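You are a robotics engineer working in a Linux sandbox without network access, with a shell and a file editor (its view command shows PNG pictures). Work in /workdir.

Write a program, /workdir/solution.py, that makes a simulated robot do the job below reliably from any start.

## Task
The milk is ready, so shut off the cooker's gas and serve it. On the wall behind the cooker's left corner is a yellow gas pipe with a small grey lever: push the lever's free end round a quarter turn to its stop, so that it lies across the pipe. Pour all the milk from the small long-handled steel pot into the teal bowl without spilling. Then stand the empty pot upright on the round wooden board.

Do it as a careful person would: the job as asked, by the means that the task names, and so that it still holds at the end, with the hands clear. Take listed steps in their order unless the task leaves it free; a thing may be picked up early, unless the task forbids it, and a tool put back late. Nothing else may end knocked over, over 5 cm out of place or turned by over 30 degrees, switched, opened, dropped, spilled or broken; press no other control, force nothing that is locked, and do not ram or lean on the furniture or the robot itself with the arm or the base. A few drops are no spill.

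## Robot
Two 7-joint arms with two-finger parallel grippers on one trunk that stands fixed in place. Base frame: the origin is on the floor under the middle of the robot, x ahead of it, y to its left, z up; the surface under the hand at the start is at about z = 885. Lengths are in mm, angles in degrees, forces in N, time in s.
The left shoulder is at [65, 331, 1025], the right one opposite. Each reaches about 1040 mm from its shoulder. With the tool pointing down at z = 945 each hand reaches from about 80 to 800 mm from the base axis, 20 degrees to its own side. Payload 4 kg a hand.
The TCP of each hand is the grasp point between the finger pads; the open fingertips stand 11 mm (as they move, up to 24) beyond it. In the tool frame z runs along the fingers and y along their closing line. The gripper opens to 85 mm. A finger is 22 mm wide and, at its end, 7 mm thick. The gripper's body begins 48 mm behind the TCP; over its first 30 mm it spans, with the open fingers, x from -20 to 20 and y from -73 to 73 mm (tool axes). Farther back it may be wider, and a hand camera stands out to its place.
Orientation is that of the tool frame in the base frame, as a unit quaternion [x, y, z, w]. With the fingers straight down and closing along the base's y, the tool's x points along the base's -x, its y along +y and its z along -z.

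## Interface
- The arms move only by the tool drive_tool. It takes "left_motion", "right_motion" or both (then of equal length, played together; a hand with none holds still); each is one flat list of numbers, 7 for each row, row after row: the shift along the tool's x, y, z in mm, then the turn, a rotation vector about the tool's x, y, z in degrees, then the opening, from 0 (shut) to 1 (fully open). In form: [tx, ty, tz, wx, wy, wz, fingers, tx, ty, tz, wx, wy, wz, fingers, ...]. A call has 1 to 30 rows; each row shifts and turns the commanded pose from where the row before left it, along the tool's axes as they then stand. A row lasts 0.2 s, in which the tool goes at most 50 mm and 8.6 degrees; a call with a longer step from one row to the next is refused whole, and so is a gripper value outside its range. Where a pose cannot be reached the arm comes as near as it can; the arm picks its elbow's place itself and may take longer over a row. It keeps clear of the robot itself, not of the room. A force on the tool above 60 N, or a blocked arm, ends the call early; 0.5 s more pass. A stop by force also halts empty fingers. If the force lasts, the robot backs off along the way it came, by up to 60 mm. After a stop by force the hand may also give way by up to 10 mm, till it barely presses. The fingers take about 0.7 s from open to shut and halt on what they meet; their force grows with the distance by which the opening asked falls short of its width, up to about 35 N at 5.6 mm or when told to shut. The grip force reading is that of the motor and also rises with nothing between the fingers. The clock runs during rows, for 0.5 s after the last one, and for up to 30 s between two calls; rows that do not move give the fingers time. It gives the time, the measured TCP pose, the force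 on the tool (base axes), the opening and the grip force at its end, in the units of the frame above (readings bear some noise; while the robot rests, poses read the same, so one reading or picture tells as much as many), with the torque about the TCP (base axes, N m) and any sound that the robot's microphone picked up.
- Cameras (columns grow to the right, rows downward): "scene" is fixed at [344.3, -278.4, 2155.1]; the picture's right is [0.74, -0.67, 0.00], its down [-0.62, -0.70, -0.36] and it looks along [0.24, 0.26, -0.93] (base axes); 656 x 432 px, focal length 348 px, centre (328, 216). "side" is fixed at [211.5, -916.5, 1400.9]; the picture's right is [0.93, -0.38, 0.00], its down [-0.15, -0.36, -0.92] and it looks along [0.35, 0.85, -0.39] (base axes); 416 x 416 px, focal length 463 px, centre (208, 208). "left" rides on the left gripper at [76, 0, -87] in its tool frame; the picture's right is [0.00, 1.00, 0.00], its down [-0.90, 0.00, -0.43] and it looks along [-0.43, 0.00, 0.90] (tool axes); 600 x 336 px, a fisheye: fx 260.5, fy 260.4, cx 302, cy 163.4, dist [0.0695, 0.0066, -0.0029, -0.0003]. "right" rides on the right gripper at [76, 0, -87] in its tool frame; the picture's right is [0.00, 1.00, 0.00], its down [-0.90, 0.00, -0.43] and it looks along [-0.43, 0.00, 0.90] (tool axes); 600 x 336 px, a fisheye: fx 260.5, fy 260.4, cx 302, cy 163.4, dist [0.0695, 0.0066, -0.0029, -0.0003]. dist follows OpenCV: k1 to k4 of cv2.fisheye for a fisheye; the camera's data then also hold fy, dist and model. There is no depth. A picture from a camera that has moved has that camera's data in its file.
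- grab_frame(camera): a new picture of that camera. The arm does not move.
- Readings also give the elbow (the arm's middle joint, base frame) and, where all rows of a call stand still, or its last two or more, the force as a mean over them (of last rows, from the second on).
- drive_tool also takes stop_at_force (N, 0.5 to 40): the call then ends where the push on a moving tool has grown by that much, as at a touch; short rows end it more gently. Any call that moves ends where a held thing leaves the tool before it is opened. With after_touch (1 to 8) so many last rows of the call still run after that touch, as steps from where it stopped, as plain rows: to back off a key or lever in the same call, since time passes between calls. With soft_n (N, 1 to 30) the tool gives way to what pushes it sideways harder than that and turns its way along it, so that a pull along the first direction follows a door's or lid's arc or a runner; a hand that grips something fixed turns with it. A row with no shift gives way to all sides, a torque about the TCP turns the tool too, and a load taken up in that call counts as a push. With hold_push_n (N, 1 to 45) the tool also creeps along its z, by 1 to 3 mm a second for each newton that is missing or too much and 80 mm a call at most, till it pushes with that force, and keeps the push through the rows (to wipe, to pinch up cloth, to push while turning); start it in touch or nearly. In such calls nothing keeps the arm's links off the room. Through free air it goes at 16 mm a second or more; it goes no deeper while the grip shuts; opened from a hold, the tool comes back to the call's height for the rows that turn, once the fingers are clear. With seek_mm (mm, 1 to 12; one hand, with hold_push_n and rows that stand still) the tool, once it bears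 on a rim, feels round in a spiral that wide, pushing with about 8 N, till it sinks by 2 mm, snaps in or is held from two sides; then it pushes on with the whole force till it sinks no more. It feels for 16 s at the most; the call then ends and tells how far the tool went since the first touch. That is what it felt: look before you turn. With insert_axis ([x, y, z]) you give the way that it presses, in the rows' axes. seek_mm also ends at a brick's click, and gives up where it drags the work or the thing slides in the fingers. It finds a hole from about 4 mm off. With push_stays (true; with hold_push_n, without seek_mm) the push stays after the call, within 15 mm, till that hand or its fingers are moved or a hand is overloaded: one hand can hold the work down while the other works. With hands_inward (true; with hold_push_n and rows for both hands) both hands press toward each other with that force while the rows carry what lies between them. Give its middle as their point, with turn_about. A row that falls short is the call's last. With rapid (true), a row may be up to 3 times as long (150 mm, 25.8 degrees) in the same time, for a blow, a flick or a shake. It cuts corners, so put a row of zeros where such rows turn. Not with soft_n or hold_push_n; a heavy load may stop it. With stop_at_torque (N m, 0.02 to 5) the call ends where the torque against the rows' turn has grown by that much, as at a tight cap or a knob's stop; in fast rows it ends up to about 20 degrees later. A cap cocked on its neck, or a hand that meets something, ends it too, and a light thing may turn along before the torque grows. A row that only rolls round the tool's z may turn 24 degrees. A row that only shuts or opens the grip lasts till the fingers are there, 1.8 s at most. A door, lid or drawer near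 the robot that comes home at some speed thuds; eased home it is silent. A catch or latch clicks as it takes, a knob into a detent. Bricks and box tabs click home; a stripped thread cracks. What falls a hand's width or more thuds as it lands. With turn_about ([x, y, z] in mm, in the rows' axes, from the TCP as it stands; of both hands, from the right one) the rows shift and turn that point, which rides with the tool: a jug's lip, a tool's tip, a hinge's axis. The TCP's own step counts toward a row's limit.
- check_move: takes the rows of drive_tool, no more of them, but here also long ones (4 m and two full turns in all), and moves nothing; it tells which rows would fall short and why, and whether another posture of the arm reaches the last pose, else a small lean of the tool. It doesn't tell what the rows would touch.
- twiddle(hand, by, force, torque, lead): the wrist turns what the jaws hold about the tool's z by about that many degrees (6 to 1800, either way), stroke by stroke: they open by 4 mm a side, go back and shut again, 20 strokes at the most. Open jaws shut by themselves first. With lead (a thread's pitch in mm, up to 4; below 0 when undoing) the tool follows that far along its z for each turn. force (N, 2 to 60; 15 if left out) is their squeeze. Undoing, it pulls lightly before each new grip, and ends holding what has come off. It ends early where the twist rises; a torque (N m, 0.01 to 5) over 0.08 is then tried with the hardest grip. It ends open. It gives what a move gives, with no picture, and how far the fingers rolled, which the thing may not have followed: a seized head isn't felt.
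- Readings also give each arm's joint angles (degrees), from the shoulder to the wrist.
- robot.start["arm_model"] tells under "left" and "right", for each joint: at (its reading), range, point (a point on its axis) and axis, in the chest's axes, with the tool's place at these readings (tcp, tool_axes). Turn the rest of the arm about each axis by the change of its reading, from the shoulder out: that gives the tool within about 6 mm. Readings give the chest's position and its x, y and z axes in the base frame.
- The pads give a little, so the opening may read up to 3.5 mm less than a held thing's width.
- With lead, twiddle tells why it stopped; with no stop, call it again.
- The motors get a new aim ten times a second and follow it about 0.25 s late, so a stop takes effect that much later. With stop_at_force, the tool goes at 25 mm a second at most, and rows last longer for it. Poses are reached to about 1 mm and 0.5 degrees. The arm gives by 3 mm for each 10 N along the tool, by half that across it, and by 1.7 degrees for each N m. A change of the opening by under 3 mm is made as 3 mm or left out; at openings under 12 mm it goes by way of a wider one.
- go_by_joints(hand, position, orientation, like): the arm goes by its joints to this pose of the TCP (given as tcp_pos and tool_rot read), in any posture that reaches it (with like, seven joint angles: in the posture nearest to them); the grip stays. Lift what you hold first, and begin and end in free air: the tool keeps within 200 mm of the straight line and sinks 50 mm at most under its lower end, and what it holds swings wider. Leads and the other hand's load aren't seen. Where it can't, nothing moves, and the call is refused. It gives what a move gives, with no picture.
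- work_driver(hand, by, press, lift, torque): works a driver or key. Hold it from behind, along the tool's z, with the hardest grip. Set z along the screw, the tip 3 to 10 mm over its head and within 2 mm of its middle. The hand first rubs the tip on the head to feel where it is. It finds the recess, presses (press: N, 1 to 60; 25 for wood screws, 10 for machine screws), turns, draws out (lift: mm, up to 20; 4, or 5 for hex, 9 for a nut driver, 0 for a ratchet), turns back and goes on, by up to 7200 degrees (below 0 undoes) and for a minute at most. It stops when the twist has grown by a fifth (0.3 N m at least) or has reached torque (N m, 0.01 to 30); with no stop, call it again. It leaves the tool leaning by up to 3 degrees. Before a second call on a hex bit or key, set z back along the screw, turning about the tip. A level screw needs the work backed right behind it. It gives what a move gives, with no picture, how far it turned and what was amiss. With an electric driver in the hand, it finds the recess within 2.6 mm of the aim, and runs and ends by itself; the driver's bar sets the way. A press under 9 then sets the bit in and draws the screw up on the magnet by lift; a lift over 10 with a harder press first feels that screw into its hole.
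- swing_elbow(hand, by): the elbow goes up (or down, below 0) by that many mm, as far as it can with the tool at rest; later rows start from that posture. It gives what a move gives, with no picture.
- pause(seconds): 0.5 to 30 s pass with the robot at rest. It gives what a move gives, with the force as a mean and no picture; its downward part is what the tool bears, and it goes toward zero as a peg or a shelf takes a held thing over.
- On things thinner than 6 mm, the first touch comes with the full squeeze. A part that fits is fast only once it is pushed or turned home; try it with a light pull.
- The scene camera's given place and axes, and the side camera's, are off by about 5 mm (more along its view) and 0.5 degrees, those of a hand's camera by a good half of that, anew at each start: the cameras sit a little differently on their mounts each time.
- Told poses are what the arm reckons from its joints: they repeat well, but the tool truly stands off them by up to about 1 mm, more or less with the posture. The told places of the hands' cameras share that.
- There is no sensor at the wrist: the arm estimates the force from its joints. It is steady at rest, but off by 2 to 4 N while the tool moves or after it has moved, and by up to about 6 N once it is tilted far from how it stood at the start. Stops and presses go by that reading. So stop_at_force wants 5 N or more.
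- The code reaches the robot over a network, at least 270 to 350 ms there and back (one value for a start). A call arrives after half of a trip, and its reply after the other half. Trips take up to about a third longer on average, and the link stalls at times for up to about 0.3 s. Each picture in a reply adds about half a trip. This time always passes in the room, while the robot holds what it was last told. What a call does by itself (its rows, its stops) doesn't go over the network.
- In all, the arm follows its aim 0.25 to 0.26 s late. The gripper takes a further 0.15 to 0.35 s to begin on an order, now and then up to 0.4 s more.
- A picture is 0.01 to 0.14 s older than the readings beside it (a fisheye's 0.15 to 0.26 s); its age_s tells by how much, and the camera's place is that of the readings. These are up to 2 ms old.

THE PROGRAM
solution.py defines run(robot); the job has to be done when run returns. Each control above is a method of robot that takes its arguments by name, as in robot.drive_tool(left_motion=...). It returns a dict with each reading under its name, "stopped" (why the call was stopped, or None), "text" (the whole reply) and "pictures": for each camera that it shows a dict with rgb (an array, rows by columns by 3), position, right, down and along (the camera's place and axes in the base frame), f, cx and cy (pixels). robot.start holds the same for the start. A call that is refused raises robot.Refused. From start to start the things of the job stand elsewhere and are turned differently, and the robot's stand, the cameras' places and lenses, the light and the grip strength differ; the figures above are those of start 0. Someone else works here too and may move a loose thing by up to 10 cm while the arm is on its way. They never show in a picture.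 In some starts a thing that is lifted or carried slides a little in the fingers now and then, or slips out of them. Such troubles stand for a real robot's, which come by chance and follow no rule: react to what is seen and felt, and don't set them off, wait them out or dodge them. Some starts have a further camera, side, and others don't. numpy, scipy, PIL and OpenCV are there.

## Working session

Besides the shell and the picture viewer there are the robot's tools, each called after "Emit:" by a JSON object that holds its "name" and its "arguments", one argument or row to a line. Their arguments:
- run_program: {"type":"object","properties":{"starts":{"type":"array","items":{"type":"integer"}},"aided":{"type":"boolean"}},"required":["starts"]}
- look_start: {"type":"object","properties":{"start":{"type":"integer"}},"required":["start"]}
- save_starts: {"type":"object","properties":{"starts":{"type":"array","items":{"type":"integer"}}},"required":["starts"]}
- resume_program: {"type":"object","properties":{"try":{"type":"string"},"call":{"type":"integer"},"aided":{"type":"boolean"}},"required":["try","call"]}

Start 0 reads:
time_s: 0.0
left_tcp_pos: [240.5, 770.0, 1202.8]
left_tool_rot: [-0.001, 1.0, 0.0, -0.002]
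left_contact_force: [0.0, 0.0, 0.0]
left_torque: [0.0, 0.0, 0.0]
left_grip_width: 85.3
left_grasp_force: 0.0
left_joint angles: [82.5, -37.2, 101.9, 46.3, 41.9, 117.5, -135.4]
left_elbow: [40.0, 579.1, 1364.1]
right_tcp_pos: [353.6, -131.4, 1202.7]
right_tool_rot: [0.001, 1.0, -0.001, 0.001]
right_contact_force: [0.0, 0.0, 0.0]
right_torque: [0.0, 0.0, 0.0]
right_grip_width: 85.3
right_grasp_force: 0.0
right_joint angles: [30.3, 6.7, -4.4, 70.6, 0.6, 102.7, 145.4]
right_elbow: [103.9, -310.1, 1443.0]
chest position: [0.0, -0.0, 1024.7]
chest axes: [[1.0, -0.0002, 0.0], [0.0002, 1.0, 0.0], [0.0, 0.0, 1.0]]
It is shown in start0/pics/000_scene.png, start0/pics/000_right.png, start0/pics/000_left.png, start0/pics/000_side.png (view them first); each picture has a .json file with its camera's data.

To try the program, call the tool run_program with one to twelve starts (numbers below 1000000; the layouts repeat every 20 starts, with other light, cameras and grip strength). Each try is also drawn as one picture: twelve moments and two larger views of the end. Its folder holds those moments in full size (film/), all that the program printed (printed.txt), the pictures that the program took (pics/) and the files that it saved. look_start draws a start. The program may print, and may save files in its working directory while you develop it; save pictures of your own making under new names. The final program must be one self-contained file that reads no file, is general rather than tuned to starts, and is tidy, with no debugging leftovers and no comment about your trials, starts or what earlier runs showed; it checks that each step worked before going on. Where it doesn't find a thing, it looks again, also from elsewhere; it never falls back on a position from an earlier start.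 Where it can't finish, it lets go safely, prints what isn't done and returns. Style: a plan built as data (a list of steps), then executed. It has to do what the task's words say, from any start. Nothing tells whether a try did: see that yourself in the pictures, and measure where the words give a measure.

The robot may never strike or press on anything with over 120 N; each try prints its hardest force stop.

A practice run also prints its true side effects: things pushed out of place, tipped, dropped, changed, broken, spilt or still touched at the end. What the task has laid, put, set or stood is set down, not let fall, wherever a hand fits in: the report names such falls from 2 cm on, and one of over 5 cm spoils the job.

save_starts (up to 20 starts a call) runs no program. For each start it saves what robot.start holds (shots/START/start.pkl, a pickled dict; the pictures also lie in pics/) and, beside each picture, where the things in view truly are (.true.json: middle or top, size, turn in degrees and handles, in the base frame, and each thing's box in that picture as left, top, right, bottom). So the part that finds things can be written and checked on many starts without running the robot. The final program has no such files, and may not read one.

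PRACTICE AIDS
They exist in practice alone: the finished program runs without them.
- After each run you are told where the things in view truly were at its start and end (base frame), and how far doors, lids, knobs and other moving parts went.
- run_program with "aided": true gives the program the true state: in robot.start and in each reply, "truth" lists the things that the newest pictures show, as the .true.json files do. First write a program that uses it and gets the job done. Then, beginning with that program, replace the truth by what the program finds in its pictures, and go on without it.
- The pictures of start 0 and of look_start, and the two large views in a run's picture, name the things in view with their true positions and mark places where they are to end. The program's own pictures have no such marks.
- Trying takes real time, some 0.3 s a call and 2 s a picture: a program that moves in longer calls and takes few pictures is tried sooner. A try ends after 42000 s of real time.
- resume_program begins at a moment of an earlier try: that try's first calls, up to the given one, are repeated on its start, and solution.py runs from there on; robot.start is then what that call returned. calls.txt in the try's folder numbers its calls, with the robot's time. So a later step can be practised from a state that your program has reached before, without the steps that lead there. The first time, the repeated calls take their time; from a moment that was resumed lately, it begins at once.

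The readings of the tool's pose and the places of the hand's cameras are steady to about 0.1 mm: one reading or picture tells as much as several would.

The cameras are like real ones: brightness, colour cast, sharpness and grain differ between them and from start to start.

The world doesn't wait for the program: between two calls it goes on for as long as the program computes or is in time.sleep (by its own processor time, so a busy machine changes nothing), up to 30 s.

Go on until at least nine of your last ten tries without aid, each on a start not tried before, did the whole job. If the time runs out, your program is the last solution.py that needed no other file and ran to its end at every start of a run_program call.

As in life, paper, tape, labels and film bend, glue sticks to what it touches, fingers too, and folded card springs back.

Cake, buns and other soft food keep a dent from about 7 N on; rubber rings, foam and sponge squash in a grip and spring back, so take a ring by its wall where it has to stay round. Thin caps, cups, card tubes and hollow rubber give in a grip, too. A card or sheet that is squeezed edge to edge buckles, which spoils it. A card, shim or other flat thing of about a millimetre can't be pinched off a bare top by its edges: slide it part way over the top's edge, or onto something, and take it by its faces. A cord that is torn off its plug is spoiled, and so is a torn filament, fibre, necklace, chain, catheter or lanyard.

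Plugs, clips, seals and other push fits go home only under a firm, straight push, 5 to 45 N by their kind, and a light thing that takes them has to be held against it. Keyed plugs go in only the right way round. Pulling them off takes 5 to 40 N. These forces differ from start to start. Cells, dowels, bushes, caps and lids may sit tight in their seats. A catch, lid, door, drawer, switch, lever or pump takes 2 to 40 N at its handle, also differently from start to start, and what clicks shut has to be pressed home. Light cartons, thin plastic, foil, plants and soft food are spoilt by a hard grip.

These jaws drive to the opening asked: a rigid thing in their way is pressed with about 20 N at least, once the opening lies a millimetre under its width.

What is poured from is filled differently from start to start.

```bash
cd /workdir; ls -laR . | head -50; for f in start0/pics/*.json; do echo $f; cat $f; echo; done; nproc; free -g; python3 -V; pip list 2>/dev/null
```

```text
.:
total 16
drwxr-xr-x  4 agent agent 4096 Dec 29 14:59 .
drwxr-xr-x 22 root  root  4096 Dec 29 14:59 ..
drwxr-xr-x  2 agent agent 4096 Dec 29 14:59 pics
drwxr-xr-x  3 agent agent 4096 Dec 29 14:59 start0

./pics:
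total 8
drwxr-xr-x 2 agent agent 4096 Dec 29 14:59 .
drwxr-xr-x 4 agent agent 4096 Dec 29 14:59 ..

./start0:
total 12
drwxr-xr-x 3 agent agent 4096 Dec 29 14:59 .
drwxr-xr-x 4 agent agent 4096 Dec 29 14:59 ..
drwxr-xr-x 2 agent agent 4096 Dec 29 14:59 pics

./start0/pics:
total 1424
drwxr-xr-x 2 agent agent   4096 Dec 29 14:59 .
drwxr-xr-x 3 agent agent   4096 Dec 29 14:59 ..
-rw-r--r-- 1 agent agent    270 Jan  1  1970 000_left.json
-rw-r--r-- 1 agent agent 286734 Jan  1  1970 000_left.png
-rw-r--r-- 1 agent agent    269 Jan  1  1970 000_right.json
-rw-r--r-- 1 agent agent 331156 Jan  1  1970 000_right.png
-rw-r--r-- 1 agent agent    196 Jan  1  1970 000_scene.json
-rw-r--r-- 1 agent agent 482120 Jan  1  1970 000_scene.png
-rw-r--r-- 1 agent agent    195 Jan  1  1970 000_side.json
-rw-r--r-- 1 agent agent 326008 Jan  1  1970 000_side.png
start0/pics/000_left.json
{"position": [163.4, 770.3, 1289.5], "right": [-0.0019, 1.0, 0.0007], "down": [0.9047, 0.0013, 0.4261], "along": [0.4261, 0.0015, -0.9047], "f": 260.5, "cx": 302.0, "cy": 163.4, "fy": 260.4, "dist": [0.0695, 0.0066, -0.0029, -0.0003], "model": "fisheye", "age_s": 0.225}
start0/pics/000_right.json
{"position": [277.1, -131.0, 1289.4], "right": [0.0008, 1.0, 0.0003], "down": [0.903, -0.001, 0.4298], "along": [0.4298, -0.0001, -0.903], "f": 260.5, "cx": 302.0, "cy": 163.4, "fy": 260.4, "dist": [0.0695, 0.0066, -0.0029, -0.0003], "model": "fisheye", "age_s": 0.243}
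start0/pics/000_scene.json
{"position": [344.3, -278.4, 2155.1], "right": [0.7438, -0.6684, 0.0], "down": [-0.6246, -0.6951, -0.3561], "along": [0.238, 0.2648, -0.9345], "f": 348.2, "cx": 328.0, "cy": 216.0, "age_s": 0.047}
start0/pics/000_side.json
{"position": [211.5, -916.5, 1400.9], "right": [0.9254, -0.379, 0.0], "down": [-0.148, -0.3615, -0.9205], "along": [0.3488, 0.8519, -0.3907], "f": 462.7, "cx": 208.0, "cy": 208.0, "age_s": 0.028}
2
               total        used        free      shared  buff/cache   available
Mem:               3           0           3           0           0           3
Swap:              0           0           0
Python 3.13.15
```

View /workdir/start0/pics/000_scene.png

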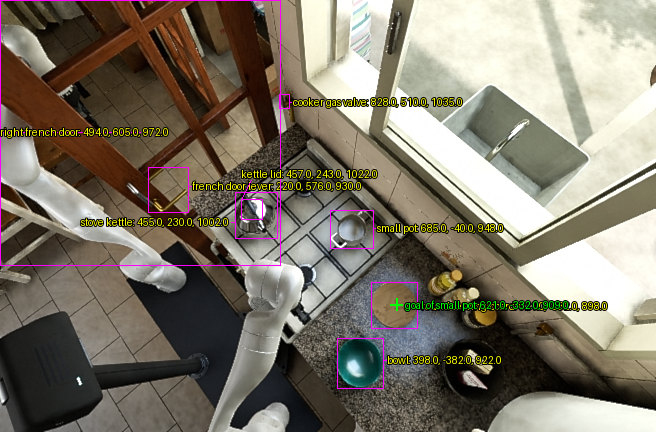

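View /workdir/start0/pics/000_right.png

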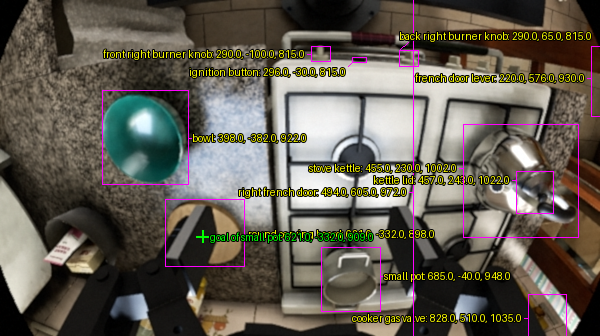

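View /workdir/start0/pics/000_left.png

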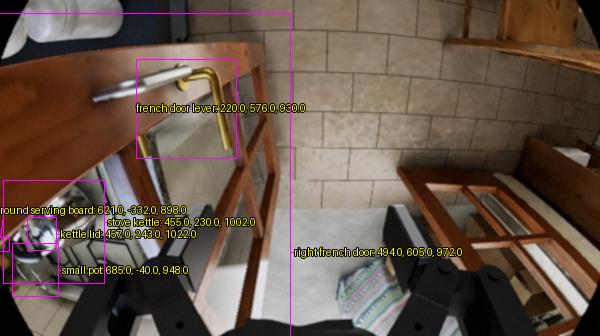

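View /workdir/start0/pics/000_side.png

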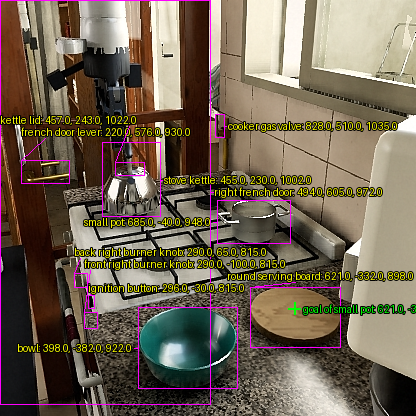

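Emit:
{"name": "save_starts", "arguments": {
  "starts": [0,1,2,3,4,5,6,7,8,9,10,11,12,13,14,15,16,17,18,19]
}}

```text
shots/0: start.pkl, pics/000_scene.true.json, pics/000_right.true.json, pics/000_left.true.json, pics/000_side.true.json
shots/1: start.pkl, pics/000_scene.true.json, pics/000_right.true.json, pics/000_left.true.json, pics/000_side.true.json
shots/2: start.pkl, pics/000_scene.true.json, pics/000_right.true.json, pics/000_left.true.json, pics/000_side.true.json
shots/3: start.pkl, pics/000_scene.true.json, pics/000_right.true.json, pics/000_left.true.json, pics/000_side.true.json
shots/4: start.pkl, pics/000_scene.true.json, pics/000_right.true.json, pics/000_left.true.json, pics/000_side.true.json
shots/5: start.pkl, pics/000_scene.true.json, pics/000_right.true.json, pics/000_left.true.json, pics/000_side.true.json
shots/6: start.pkl, pics/000_scene.true.json, pics/000_right.true.json, pics/000_left.true.json, pics/000_side.true.json
shots/7: start.pkl, pics/000_scene.true.json, pics/000_right.true.json, pics/000_left.true.json, pics/000_side.true.json
shots/8: start.pkl, pics/000_scene.true.json, pics/000_right.true.json, pics/000_left.true.json, pics/000_side.true.json
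shots/9: start.pkl, pics/000_scene.true.json, pics/000_right.true.json, pics/000_left.true.json, pics/000_side.true.json
shots/10: start.pkl, pics/000_scene.true.json, pics/000_right.true.json, pics/000_left.true.json, pics/000_side.true.json
shots/11: start.pkl, pics/000_scene.true.json, pics/000_right.true.json, pics/000_left.true.json, pics/000_side.true.json
shots/12: start.pkl, pics/000_scene.true.json, pics/000_right.true.json, pics/000_left.true.json, pics/000_side.true.json
shots/13: start.pkl, pics/000_scene.true.json, pics/000_right.true.json, pics/000_left.true.json, pics/000_side.true.json
shots/14: start.pkl, pics/000_scene.true.json, pics/000_right.true.json, pics/000_left.true.json, pics/000_side.true.json
shots/15: start.pkl, pics/000_scene.true.json, pics/000_right.true.json, pics/000_left.true.json, pics/000_side.true.json
shots/16: start.pkl, pics/000_scene.true.json, pics/000_right.true.json, pics/000_left.true.json, pics/000_side.true.json
shots/17: start.pkl, pics/000_scene.true.json, pics/000_right.true.json, pics/000_left.true.json, pics/000_side.true.json
shots/18: start.pkl, pics/000_scene.true.json, pics/000_right.true.json, pics/000_left.true.json, pics/000_side.true.json
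shots/19: start.pkl, pics/000_scene.true.json, pics/000_right.true.json, pics/000_left.true.json, pics/000_side.true.json
```

```bash
cd /workdir; ls -R shots/0 shots/1; for f in shots/0/pics/*.true.json; do echo $f; cat $f; echo; done; python3 -c "
import pickle
s=pickle.load(open('shots/0/start.pkl','rb'))
for k,v in s.items():
    if k=='pictures':
        for c,p in v.items(): print(c,{a:(b.shape if a=='rgb' else b) for a,b in p.items()})
    else: print(k,':',v)
import numpy,scipy,cv2,PIL
print(numpy.__version__,scipy.__version__,cv2.__version__,PIL.__version__)
"; python3 -c "import matplotlib; print(matplotlib.__version__)"
```

```text
shots/0:
pics
start.pkl

shots/0/pics:
000_left.json
000_left.png
000_left.true.json
000_right.json
000_right.png
000_right.true.json
000_scene.json
000_scene.png
000_scene.true.json
000_side.json
000_side.png
000_side.true.json

shots/1:
pics
start.pkl

shots/1/pics:
000_left.json
000_left.png
000_left.true.json
000_right.json
000_right.png
000_right.true.json
000_scene.json
000_scene.png
000_scene.true.json
000_side.json
000_side.png
000_side.true.json
shots/0/pics/000_left.true.json
{"time_s": 0.0, "things": [{"name": "cooker gas valve", "centre": [828.0, 510.0, 1035.0], "handles": [[822.0, 510.0, 1065.0]], "moves": "turns", "axis": [-1.0, 0.0, 0.0], "pivot": [846.0, 510.0, 1020.0], "now": 90.0, "shut_open": [0.0, 90.0]}, {"name": "small pot", "centre": [685.0, -40.0, 948.0], "size": [177.0, 104.0, 65.0], "yaw": 0.0, "tilt": 0, "foot_top_z": [915.0, 980.0], "box": [12, 243, 58, 296]}, {"name": "bowl", "centre": [398.0, -382.0, 922.0], "size": [148.0, 141.0, 63.0], "yaw": 47.0, "tilt": 0, "foot_top_z": [890.0, 953.0]}, {"name": "round serving board", "centre": [621.0, -332.0, 898.0], "size": [160.0, 160.0, 16.0], "yaw": -20.0, "tilt":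 0, "foot_top_z": [890.0, 906.0], "box": [-3, 237, 9, 251]}, {"name": "french door lever", "centre": [220.0, 576.0, 930.0], "handles": [[279.0, 509.0, 930.0], [263.0, 654.0, 930.0]], "moves": "turns", "axis": [-0.1, 0.99, 0.0], "pivot": [204.0, 553.0, 930.0], "now": -0.0, "shut_open": [0.0, 40.0], "box": [136, 59, 236, 158]}, {"name": "right french door", "centre": [494.0, 605.0, 972.0], "handles": [[198.0, 512.0, 1040.0], [185.0, 634.0, 1040.0]], "moves": "turns", "axis": [0.0, 0.0, 1.0], "pivot": [840.0, 620.0, 0.0], "now": 96.0, "shut_open": [0.0, 100.0], "box": [-13, 13, 290, 486]}, {"name": "front right burner knob", "centre": [290.0, -100.0, 815.0], "handles": [[282.0, -100.0, 815.0]], "moves": "turns", "axis": [1.0, 0.0, 0.0], "pivot": [300.0, -100.0, 815.0], "now": 0.0, "shut_open": [0.0, 160.0]}, {"name": "ignition button", "centre": [296.0, -30.0, 815.0], "handles": [[293.0, -30.0, 815.0]], "moves": "slides", "axis": [1.0, 0.0, 0.0], "now": -0.0, "shut_open": [0.0, 4.0]}, {"name": "kettle lid", "centre": [457.0, 243.0, 1022.0], "size": [76.0, 76.0, 29.0], "yaw": 80.0, "tilt": 0, "foot_top_z": [1008.0, 1037.0], "handles": [[457.0, 243.0, 1034.0]], "box": [27, 217, 56, 250]}, {"name": "back right burner knob", "centre": [290.0, 65.0, 815.0], "handles": [[282.0, 65.0, 815.0]], "moves": "turns", "axis": [1.0, 0.0, 0.0], "pivot": [300.0, 65.0, 815.0], "now": 0.0, "shut_open": [0.0, 160.0]}, {"name": "stove kettle", "centre": [455.0, 230.0, 1002.0], "size": [181.0, 155.0, 175.0], "yaw": 80.0, "tilt": 0, "foot_top_z": [915.0, 1090.0], "handles": [[457.0, 243.0, 1080.0]], "box": [3, 180, 104, 283]}]}
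shots/0/pics/000_right.true.json
{"time_s": 0.0, "things": [{"name": "cooker gas valve", "centre": [828.0, 510.0, 1035.0], "handles": [[822.0, 510.0, 1065.0]], "moves": "turns", "axis": [-1.0, 0.0, 0.0], "pivot": [846.0, 510.0, 1020.0], "now": 90.0, "shut_open": [0.0, 90.0], "box": [528, 294, 566, 336]}, {"name": "small pot", "centre": [685.0, -40.0, 948.0], "size": [177.0, 104.0, 65.0], "yaw": 0.0, "tilt": 0, "foot_top_z": [915.0, 980.0], "box": [321, 247, 380, 311]}, {"name": "bowl", "centre": [398.0, -382.0, 922.0], "size": [148.0, 141.0, 63.0], "yaw": 47.0, "tilt": 0, "foot_top_z": [890.0, 953.0], "box": [102, 90, 188, 184]}, {"name": "round serving board", "centre": [621.0, -332.0, 898.0], "size": [160.0, 160.0, 16.0], "yaw": -20.0, "tilt": 0, "foot_top_z": [890.0, 906.0], "box": [165, 199, 244, 266]}, {"name": "french door lever", "centre": [220.0, 576.0, 930.0], "handles": [[279.0, 509.0, 930.0], [263.0, 654.0, 930.0]], "moves": "turns", "axis": [-0.1, 0.99, 0.0], "pivot": [204.0, 553.0, 930.0], "now": -0.0, "shut_open": [0.0, 40.0], "box": [591, 46, 623, 116]}, {"name": "right french door", "centre": [494.0, 605.0, 972.0], "handles": [[198.0, 512.0, 1040.0], [185.0, 634.0, 1040.0]], "moves": "turns", "axis": [0.0, 0.0, 1.0], "pivot": [840.0, 620.0, 0.0], "now": 96.0, "shut_open": [0.0, 100.0], "box": [413, -24, 609, 406]}, {"name": "front right burner knob", "centre": [290.0, -100.0, 815.0], "handles": [[282.0, -100.0, 815.0]], "moves": "turns", "axis": [1.0, 0.0, 0.0], "pivot": [300.0, -100.0, 815.0], "now": 0.0, "shut_open": [0.0, 160.0], "box": [311, 46, 330, 61]}, {"name": "ignition button", "centre": [296.0, -30.0, 815.0], "handles": [[293.0, -30.0, 815.0]], "moves": "slides", "axis": [1.0, 0.0, 0.0], "now": -0.0, "shut_open": [0.0, 4.0], "box": [352, 57, 366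, 62]}, {"name": "kettle lid", "centre": [457.0, 243.0, 1022.0], "size": [76.0, 76.0, 29.0], "yaw": 80.0, "tilt": 0, "foot_top_z": [1008.0, 1037.0], "handles": [[457.0, 243.0, 1034.0]], "box": [516, 171, 553, 213]}, {"name": "back right burner knob", "centre": [290.0, 65.0, 815.0], "handles": [[282.0, 65.0, 815.0]], "moves": "turns", "axis": [1.0, 0.0, 0.0], "pivot": [300.0, 65.0, 815.0], "now": 0.0, "shut_open": [0.0, 160.0], "box": [399, 50, 418, 66]}, {"name": "stove kettle", "centre": [455.0, 230.0, 1002.0], "size": [181.0, 155.0, 175.0], "yaw": 80.0, "tilt": 0, "foot_top_z": [915.0, 1090.0], "handles": [[457.0, 243.0, 1080.0]], "box": [463, 124, 578, 237]}]}
shots/0/pics/000_scene.true.json
{"time_s": 0.0, "things": [{"name": "cooker gas valve", "centre": [828.0, 510.0, 1035.0], "handles": [[822.0, 510.0, 1065.0]], "moves": "turns", "axis": [-1.0, 0.0, 0.0], "pivot": [846.0, 510.0, 1020.0], "now": 90.0, "shut_open": [0.0, 90.0], "box": [279, 94, 289, 108]}, {"name": "small pot", "centre": [685.0, -40.0, 948.0], "size": [177.0, 104.0, 65.0], "yaw": 0.0, "tilt": 0, "foot_top_z": [915.0, 980.0], "box": [330, 210, 373, 248]}, {"name": "bowl", "centre": [398.0, -382.0, 922.0], "size": [148.0, 141.0, 63.0], "yaw": 47.0, "tilt": 0, "foot_top_z": [890.0, 953.0], "box": [337, 338, 383, 388]}, {"name": "round serving board", "centre": [621.0, -332.0, 898.0], "size": [160.0, 160.0, 16.0], "yaw": -20.0, "tilt": 0, "foot_top_z": [890.0, 906.0], "box": [371, 282, 417, 328]}, {"name": "french door lever", "centre": [220.0, 576.0, 930.0], "handles": [[279.0, 509.0, 930.0], [263.0, 654.0, 930.0]], "moves": "turns", "axis": [-0.1, 0.99, 0.0], "pivot": [204.0, 553.0, 930.0], "now": -0.0, "shut_open": [0.0, 40.0], "box": [148, 167, 188, 212]}, {"name": "right french door", "centre": [494.0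, 605.0, 972.0], "handles": [[198.0, 512.0, 1040.0], [185.0, 634.0, 1040.0]], "moves": "turns", "axis": [0.0, 0.0, 1.0], "pivot": [840.0, 620.0, 0.0], "now": 96.0, "shut_open": [0.0, 100.0], "box": [0, 0, 280, 265]}, {"name": "front right burner knob", "centre": [290.0, -100.0, 815.0], "handles": [[282.0, -100.0, 815.0]], "moves": "turns", "axis": [1.0, 0.0, 0.0], "pivot": [300.0, -100.0, 815.0], "now": 0.0, "shut_open": [0.0, 160.0]}, {"name": "ignition button", "centre": [296.0, -30.0, 815.0], "handles": [[293.0, -30.0, 815.0]], "moves": "slides", "axis": [1.0, 0.0, 0.0], "now": -0.0, "shut_open": [0.0, 4.0]}, {"name": "kettle lid", "centre": [457.0, 243.0, 1022.0], "size": [76.0, 76.0, 29.0], "yaw": 80.0, "tilt": 0, "foot_top_z": [1008.0, 1037.0], "handles": [[457.0, 243.0, 1034.0]], "box": [241, 199, 262, 219]}, {"name": "back right burner knob", "centre": [290.0, 65.0, 815.0], "handles": [[282.0, 65.0, 815.0]], "moves": "turns", "axis": [1.0, 0.0, 0.0], "pivot": [300.0, 65.0, 815.0], "now": 0.0, "shut_open": [0.0, 160.0]}, {"name": "stove kettle", "centre": [455.0, 230.0, 1002.0], "size": [181.0, 155.0, 175.0], "yaw": 80.0, "tilt": 0, "foot_top_z": [915.0, 1090.0], "handles": [[457.0, 243.0, 1080.0]], "box": [235, 192, 277, 238]}]}
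shots/0/pics/000_side.true.json
{"time_s": 0.0, "things": [{"name": "cooker gas valve", "centre": [828.0, 510.0, 1035.0], "handles": [[822.0, 510.0, 1065.0]], "moves": "turns", "axis": [-1.0, 0.0, 0.0], "pivot": [846.0, 510.0, 1020.0], "now": 90.0, "shut_open": [0.0, 90.0], "box": [215, 114, 224, 137]}, {"name": "small pot", "centre": [685.0, -40.0, 948.0], "size": [177.0, 104.0, 65.0], "yaw": 0.0, "tilt": 0, "foot_top_z": [915.0, 980.0], "box": [217, 200, 290, 243]}, {"name": "bowl", "centre": [398.0, -382.0, 922.0], "size": [148.0, 141.0, 63.0], "yaw": 47.0, "tilt": 0, "foot_top_z": [890.0, 953.0], "box": [138, 307, 237, 388]}, {"name": "round serving board", "centre": [621.0, -332.0, 898.0], "size": [160.0, 160.0, 16.0], "yaw": -20.0, "tilt": 0, "foot_top_z": [890.0, 906.0], "box": [250, 287, 340, 347]}, {"name": "french door lever", "centre": [220.0, 576.0, 930.0], "handles": [[279.0, 509.0, 930.0], [263.0, 654.0, 930.0]], "moves": "turns", "axis": [-0.1, 0.99, 0.0], "pivot": [204.0, 553.0, 930.0], "now": -0.0, "shut_open": [0.0, 40.0], "box": [21, 160, 69, 183]}, {"name": "right french door", "centre": [494.0, 605.0, 972.0], "handles": [[198.0, 512.0, 1040.0], [185.0, 634.0, 1040.0]], "moves": "turns", "axis": [0.0, 0.0, 1.0], "pivot": [840.0, 620.0, 0.0], "now": 96.0, "shut_open": [0.0, 100.0], "box": [0, 0, 210, 404]}, {"name": "front right burner knob", "centre": [290.0, -100.0, 815.0], "handles": [[282.0, -100.0, 815.0]], "moves": "turns", "axis": [1.0, 0.0, 0.0], "pivot": [300.0, -100.0, 815.0], "now": 0.0, "shut_open": [0.0, 160.0], "box": [84, 312, 97, 328]}, {"name": "ignition button", "centre": [296.0, -30.0, 815.0], "handles": [[293.0, -30.0, 815.0]], "moves": "slides", "axis": [1.0, 0.0, 0.0], "now": -0.0, "shut_open": [0.0, 4.0], "box": [88, 295, 94, 308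]}, {"name": "kettle lid", "centre": [457.0, 243.0, 1022.0], "size": [76.0, 76.0, 29.0], "yaw": 80.0, "tilt": 0, "foot_top_z": [1008.0, 1037.0], "handles": [[457.0, 243.0, 1034.0]], "box": [115, 162, 144, 175]}, {"name": "back right burner knob", "centre": [290.0, 65.0, 815.0], "handles": [[282.0, 65.0, 815.0]], "moves": "turns", "axis": [1.0, 0.0, 0.0], "pivot": [300.0, 65.0, 815.0], "now": 0.0, "shut_open": [0.0, 160.0], "box": [74, 273, 87, 287]}, {"name": "stove kettle", "centre": [455.0, 230.0, 1002.0], "size": [181.0, 155.0, 175.0], "yaw": 80.0, "tilt": 0, "foot_top_z": [915.0, 1090.0], "handles": [[457.0, 243.0, 1080.0]], "box": [102, 142, 160, 216]}]}
stopped : None
text : time_s: 0.0
left_tcp_pos: [240.5, 770.0, 1202.8]
left_tool_rot: [-0.001, 1.0, 0.0, -0.002]
left_contact_force: [0.0, 0.0, 0.0]
left_torque: [0.0, 0.0, 0.0]
left_grip_width: 85.3
left_grasp_force: 0.0
left_joint angles: [82.5, -37.2, 101.9, 46.3, 41.9, 117.5, -135.4]
left_elbow: [40.0, 579.1, 1364.1]
right_tcp_pos: [353.6, -131.4, 1202.7]
right_tool_rot: [0.001, 1.0, -0.001, 0.001]
right_contact_force: [0.0, 0.0, 0.0]
right_torque: [0.0, 0.0, 0.0]
right_grip_width: 85.3
right_grasp_force: 0.0
right_joint angles: [30.3, 6.7, -4.4, 70.6, 0.6, 102.7, 145.4]
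right_elbow: [103.9, -310.1, 1443.0]
chest position: [0.0, -0.0, 1024.7]
chest axes: [[1.0, -0.0002, 0.0], [0.0002, 1.0, 0.0], [0.0, 0.0, 1.0]]
time_s : 0.0
left_tcp_pos : [240.5, 770.0, 1202.8]
left_tool_rot : [-0.001, 1.0, 0.0, -0.002]
left_contact_force : [0.0, 0.0, 0.0]
left_torque : [0.0, 0.0, 0.0]
left_grip_width : 85.3
left_grasp_force : 0.0
left_joint angles : [82.5, -37.2, 101.9, 46.3, 41.9, 117.5, -135.4]
left_elbow : [40.0, 579.1, 1364.1]
right_tcp_pos : [353.6, -131.4, 1202.7]
right_tool_rot : [0.001, 1.0, -0.001, 0.001]
right_contact_force : [0.0, 0.0, 0.0]
right_torque : [0.0, 0.0, 0.0]
right_grip_width : 85.3
right_grasp_force : 0.0
right_joint angles : [30.3, 6.7, -4.4, 70.6, 0.6, 102.7, 145.4]
right_elbow : [103.9, -310.1, 1443.0]
chest position : [0.0, -0.0, 1024.7]
chest axes : [[1.0, -0.0002, 0.0], [0.0002, 1.0, 0.0], [0.0, 0.0, 1.0]]
scene {'position': array([ 344.3, -278.4, 2155.1]), 'right': array([ 0.7438, -0.6684,  0.    ]), 'down': array([-0.6246, -0.6951, -0.3561]), 'along': array([ 0.238 ,  0.2648, -0.9345]), 'f': 348.2, 'cx': 328.0, 'cy': 216.0, 'age_s': 0.047, 'rgb': (432, 656, 3)}
right {'position': array([ 277.1, -131. , 1289.4]), 'right': array([8.e-04, 1.e+00, 3.e-04]), 'down': array([ 0.903 , -0.001 ,  0.4298]), 'along': array([ 4.298e-01, -1.000e-04, -9.030e-01]), 'f': 260.5, 'cx': 302.0, 'cy': 163.4, 'fy': 260.4, 'dist': array([ 0.0695,  0.0066, -0.0029, -0.0003]), 'model': 'fisheye', 'age_s': 0.243, 'rgb': (336, 600, 3)}
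left {'position': array([ 163.4,  770.3, 1289.5]), 'right': array([-1.9e-03,  1.0e+00,  7.0e-04]), 'down': array([0.9047, 0.0013, 0.4261]), 'along': array([ 0.4261,  0.0015, -0.9047]), 'f': 260.5, 'cx': 302.0, 'cy': 163.4, 'fy': 260.4, 'dist': array([ 0.0695,  0.0066, -0.0029, -0.0003]), 'model': 'fisheye', 'age_s': 0.225, 'rgb': (336, 600, 3)}
side {'position': array([ 211.5, -916.5, 1400.9]), 'right': array([ 0.9254, -0.379 ,  0.    ]), 'down': array([-0.148 , -0.3615, -0.9205]), 'along': array([ 0.3488,  0.8519, -0.3907]), 'f': 462.7, 'cx': 208.0, 'cy': 208.0, 'age_s': 0.028, 'rgb': (416, 416, 3)}
arm_model : {'left': {'at': [82.46, -37.18, 101.85, 46.35, 41.87, 117.53, -135.39], 'range': [[-175.0, 175.0], [-126.0, 126.0], [-175.0, 175.0], [2.0, 145.0], [-175.0, 175.0], [-117.0, 117.0], [-175.0, 175.0]], 'point': [[60.0, 330.0, -128.4], [65.3, 330.7, 0.0], [55.0, 457.6, 167.6], [40.2, 578.9, 339.0], [173.9, 704.1, 438.7], [240.9, 770.1, 487.4], [240.6, 769.9, 320.0]], 'axis': [[0.0, 0.0, -1.0], [0.9914, 0.1312, 0.0], [-0.0793, 0.5991, 0.7967], [-0.3059, 0.7461, -0.5914], [0.6317, 0.6238, 0.4602], [-0.7032, 0.711, 0.0015], [-0.0028, -0.0006, -1.0]], 'slides': [False, False, False, False, False, False, False], 'tcp': [240.2, 769.8, 177.9], 'tool_axes': [[-1.0, -0.0013, 0.0028], [-0.0013, 1.0, -0.0006], [-0.0028, -0.0006, -1.0]]}, 'right': {'at': [30.33, 6.66, -4.39, 70.64, 0.62, 102.71, 145.37], 'range': [[-175.0, 175.0], [-126.0, 126.0], [-175.0, 175.0], [2.0, 145.0], [-175.0, 175.0], [-117.0, 117.0], [-175.0, 175.0]], 'point': [[60.0, -330.0, -128.4], [62.7, -334.6, 0.0], [87.0, -327.8, 209.0], [104.4, -310.3, 418.0], [268.2, -189.7, 464.0], [353.1, -130.9, 487.3], [353.2, -130.9, 319.8]], 'axis': [[0.0, 0.0, 1.0], [-0.505, 0.8631, 0.0], [-0.1, -0.0585, -0.9933], [-0.5691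, 0.8222, 0.0089], [-0.8031, -0.5536, -0.2203], [-0.5672, 0.8236, -0.0017], [-0.0012, 0.0012, 1.0]], 'slides': [False, False, False, False, False, False, False], 'tcp': [353.4, -131.1, 177.8], 'tool_axes': [[-1.0, 0.0013, -0.0012], [0.0013, 1.0, -0.0012], [0.0012, -0.0012, -1.0]]}}
2.3.5 1.16.1 4.12.0 12.3.0Traceback (most recent call last):
  File "<string>", line 1, in <module>
    import matplotlib; print(matplotlib.__version__)
    ^^^^^^^^^^^^^^^^^
ModuleNotFoundError: No module named 'matplotlib'
```

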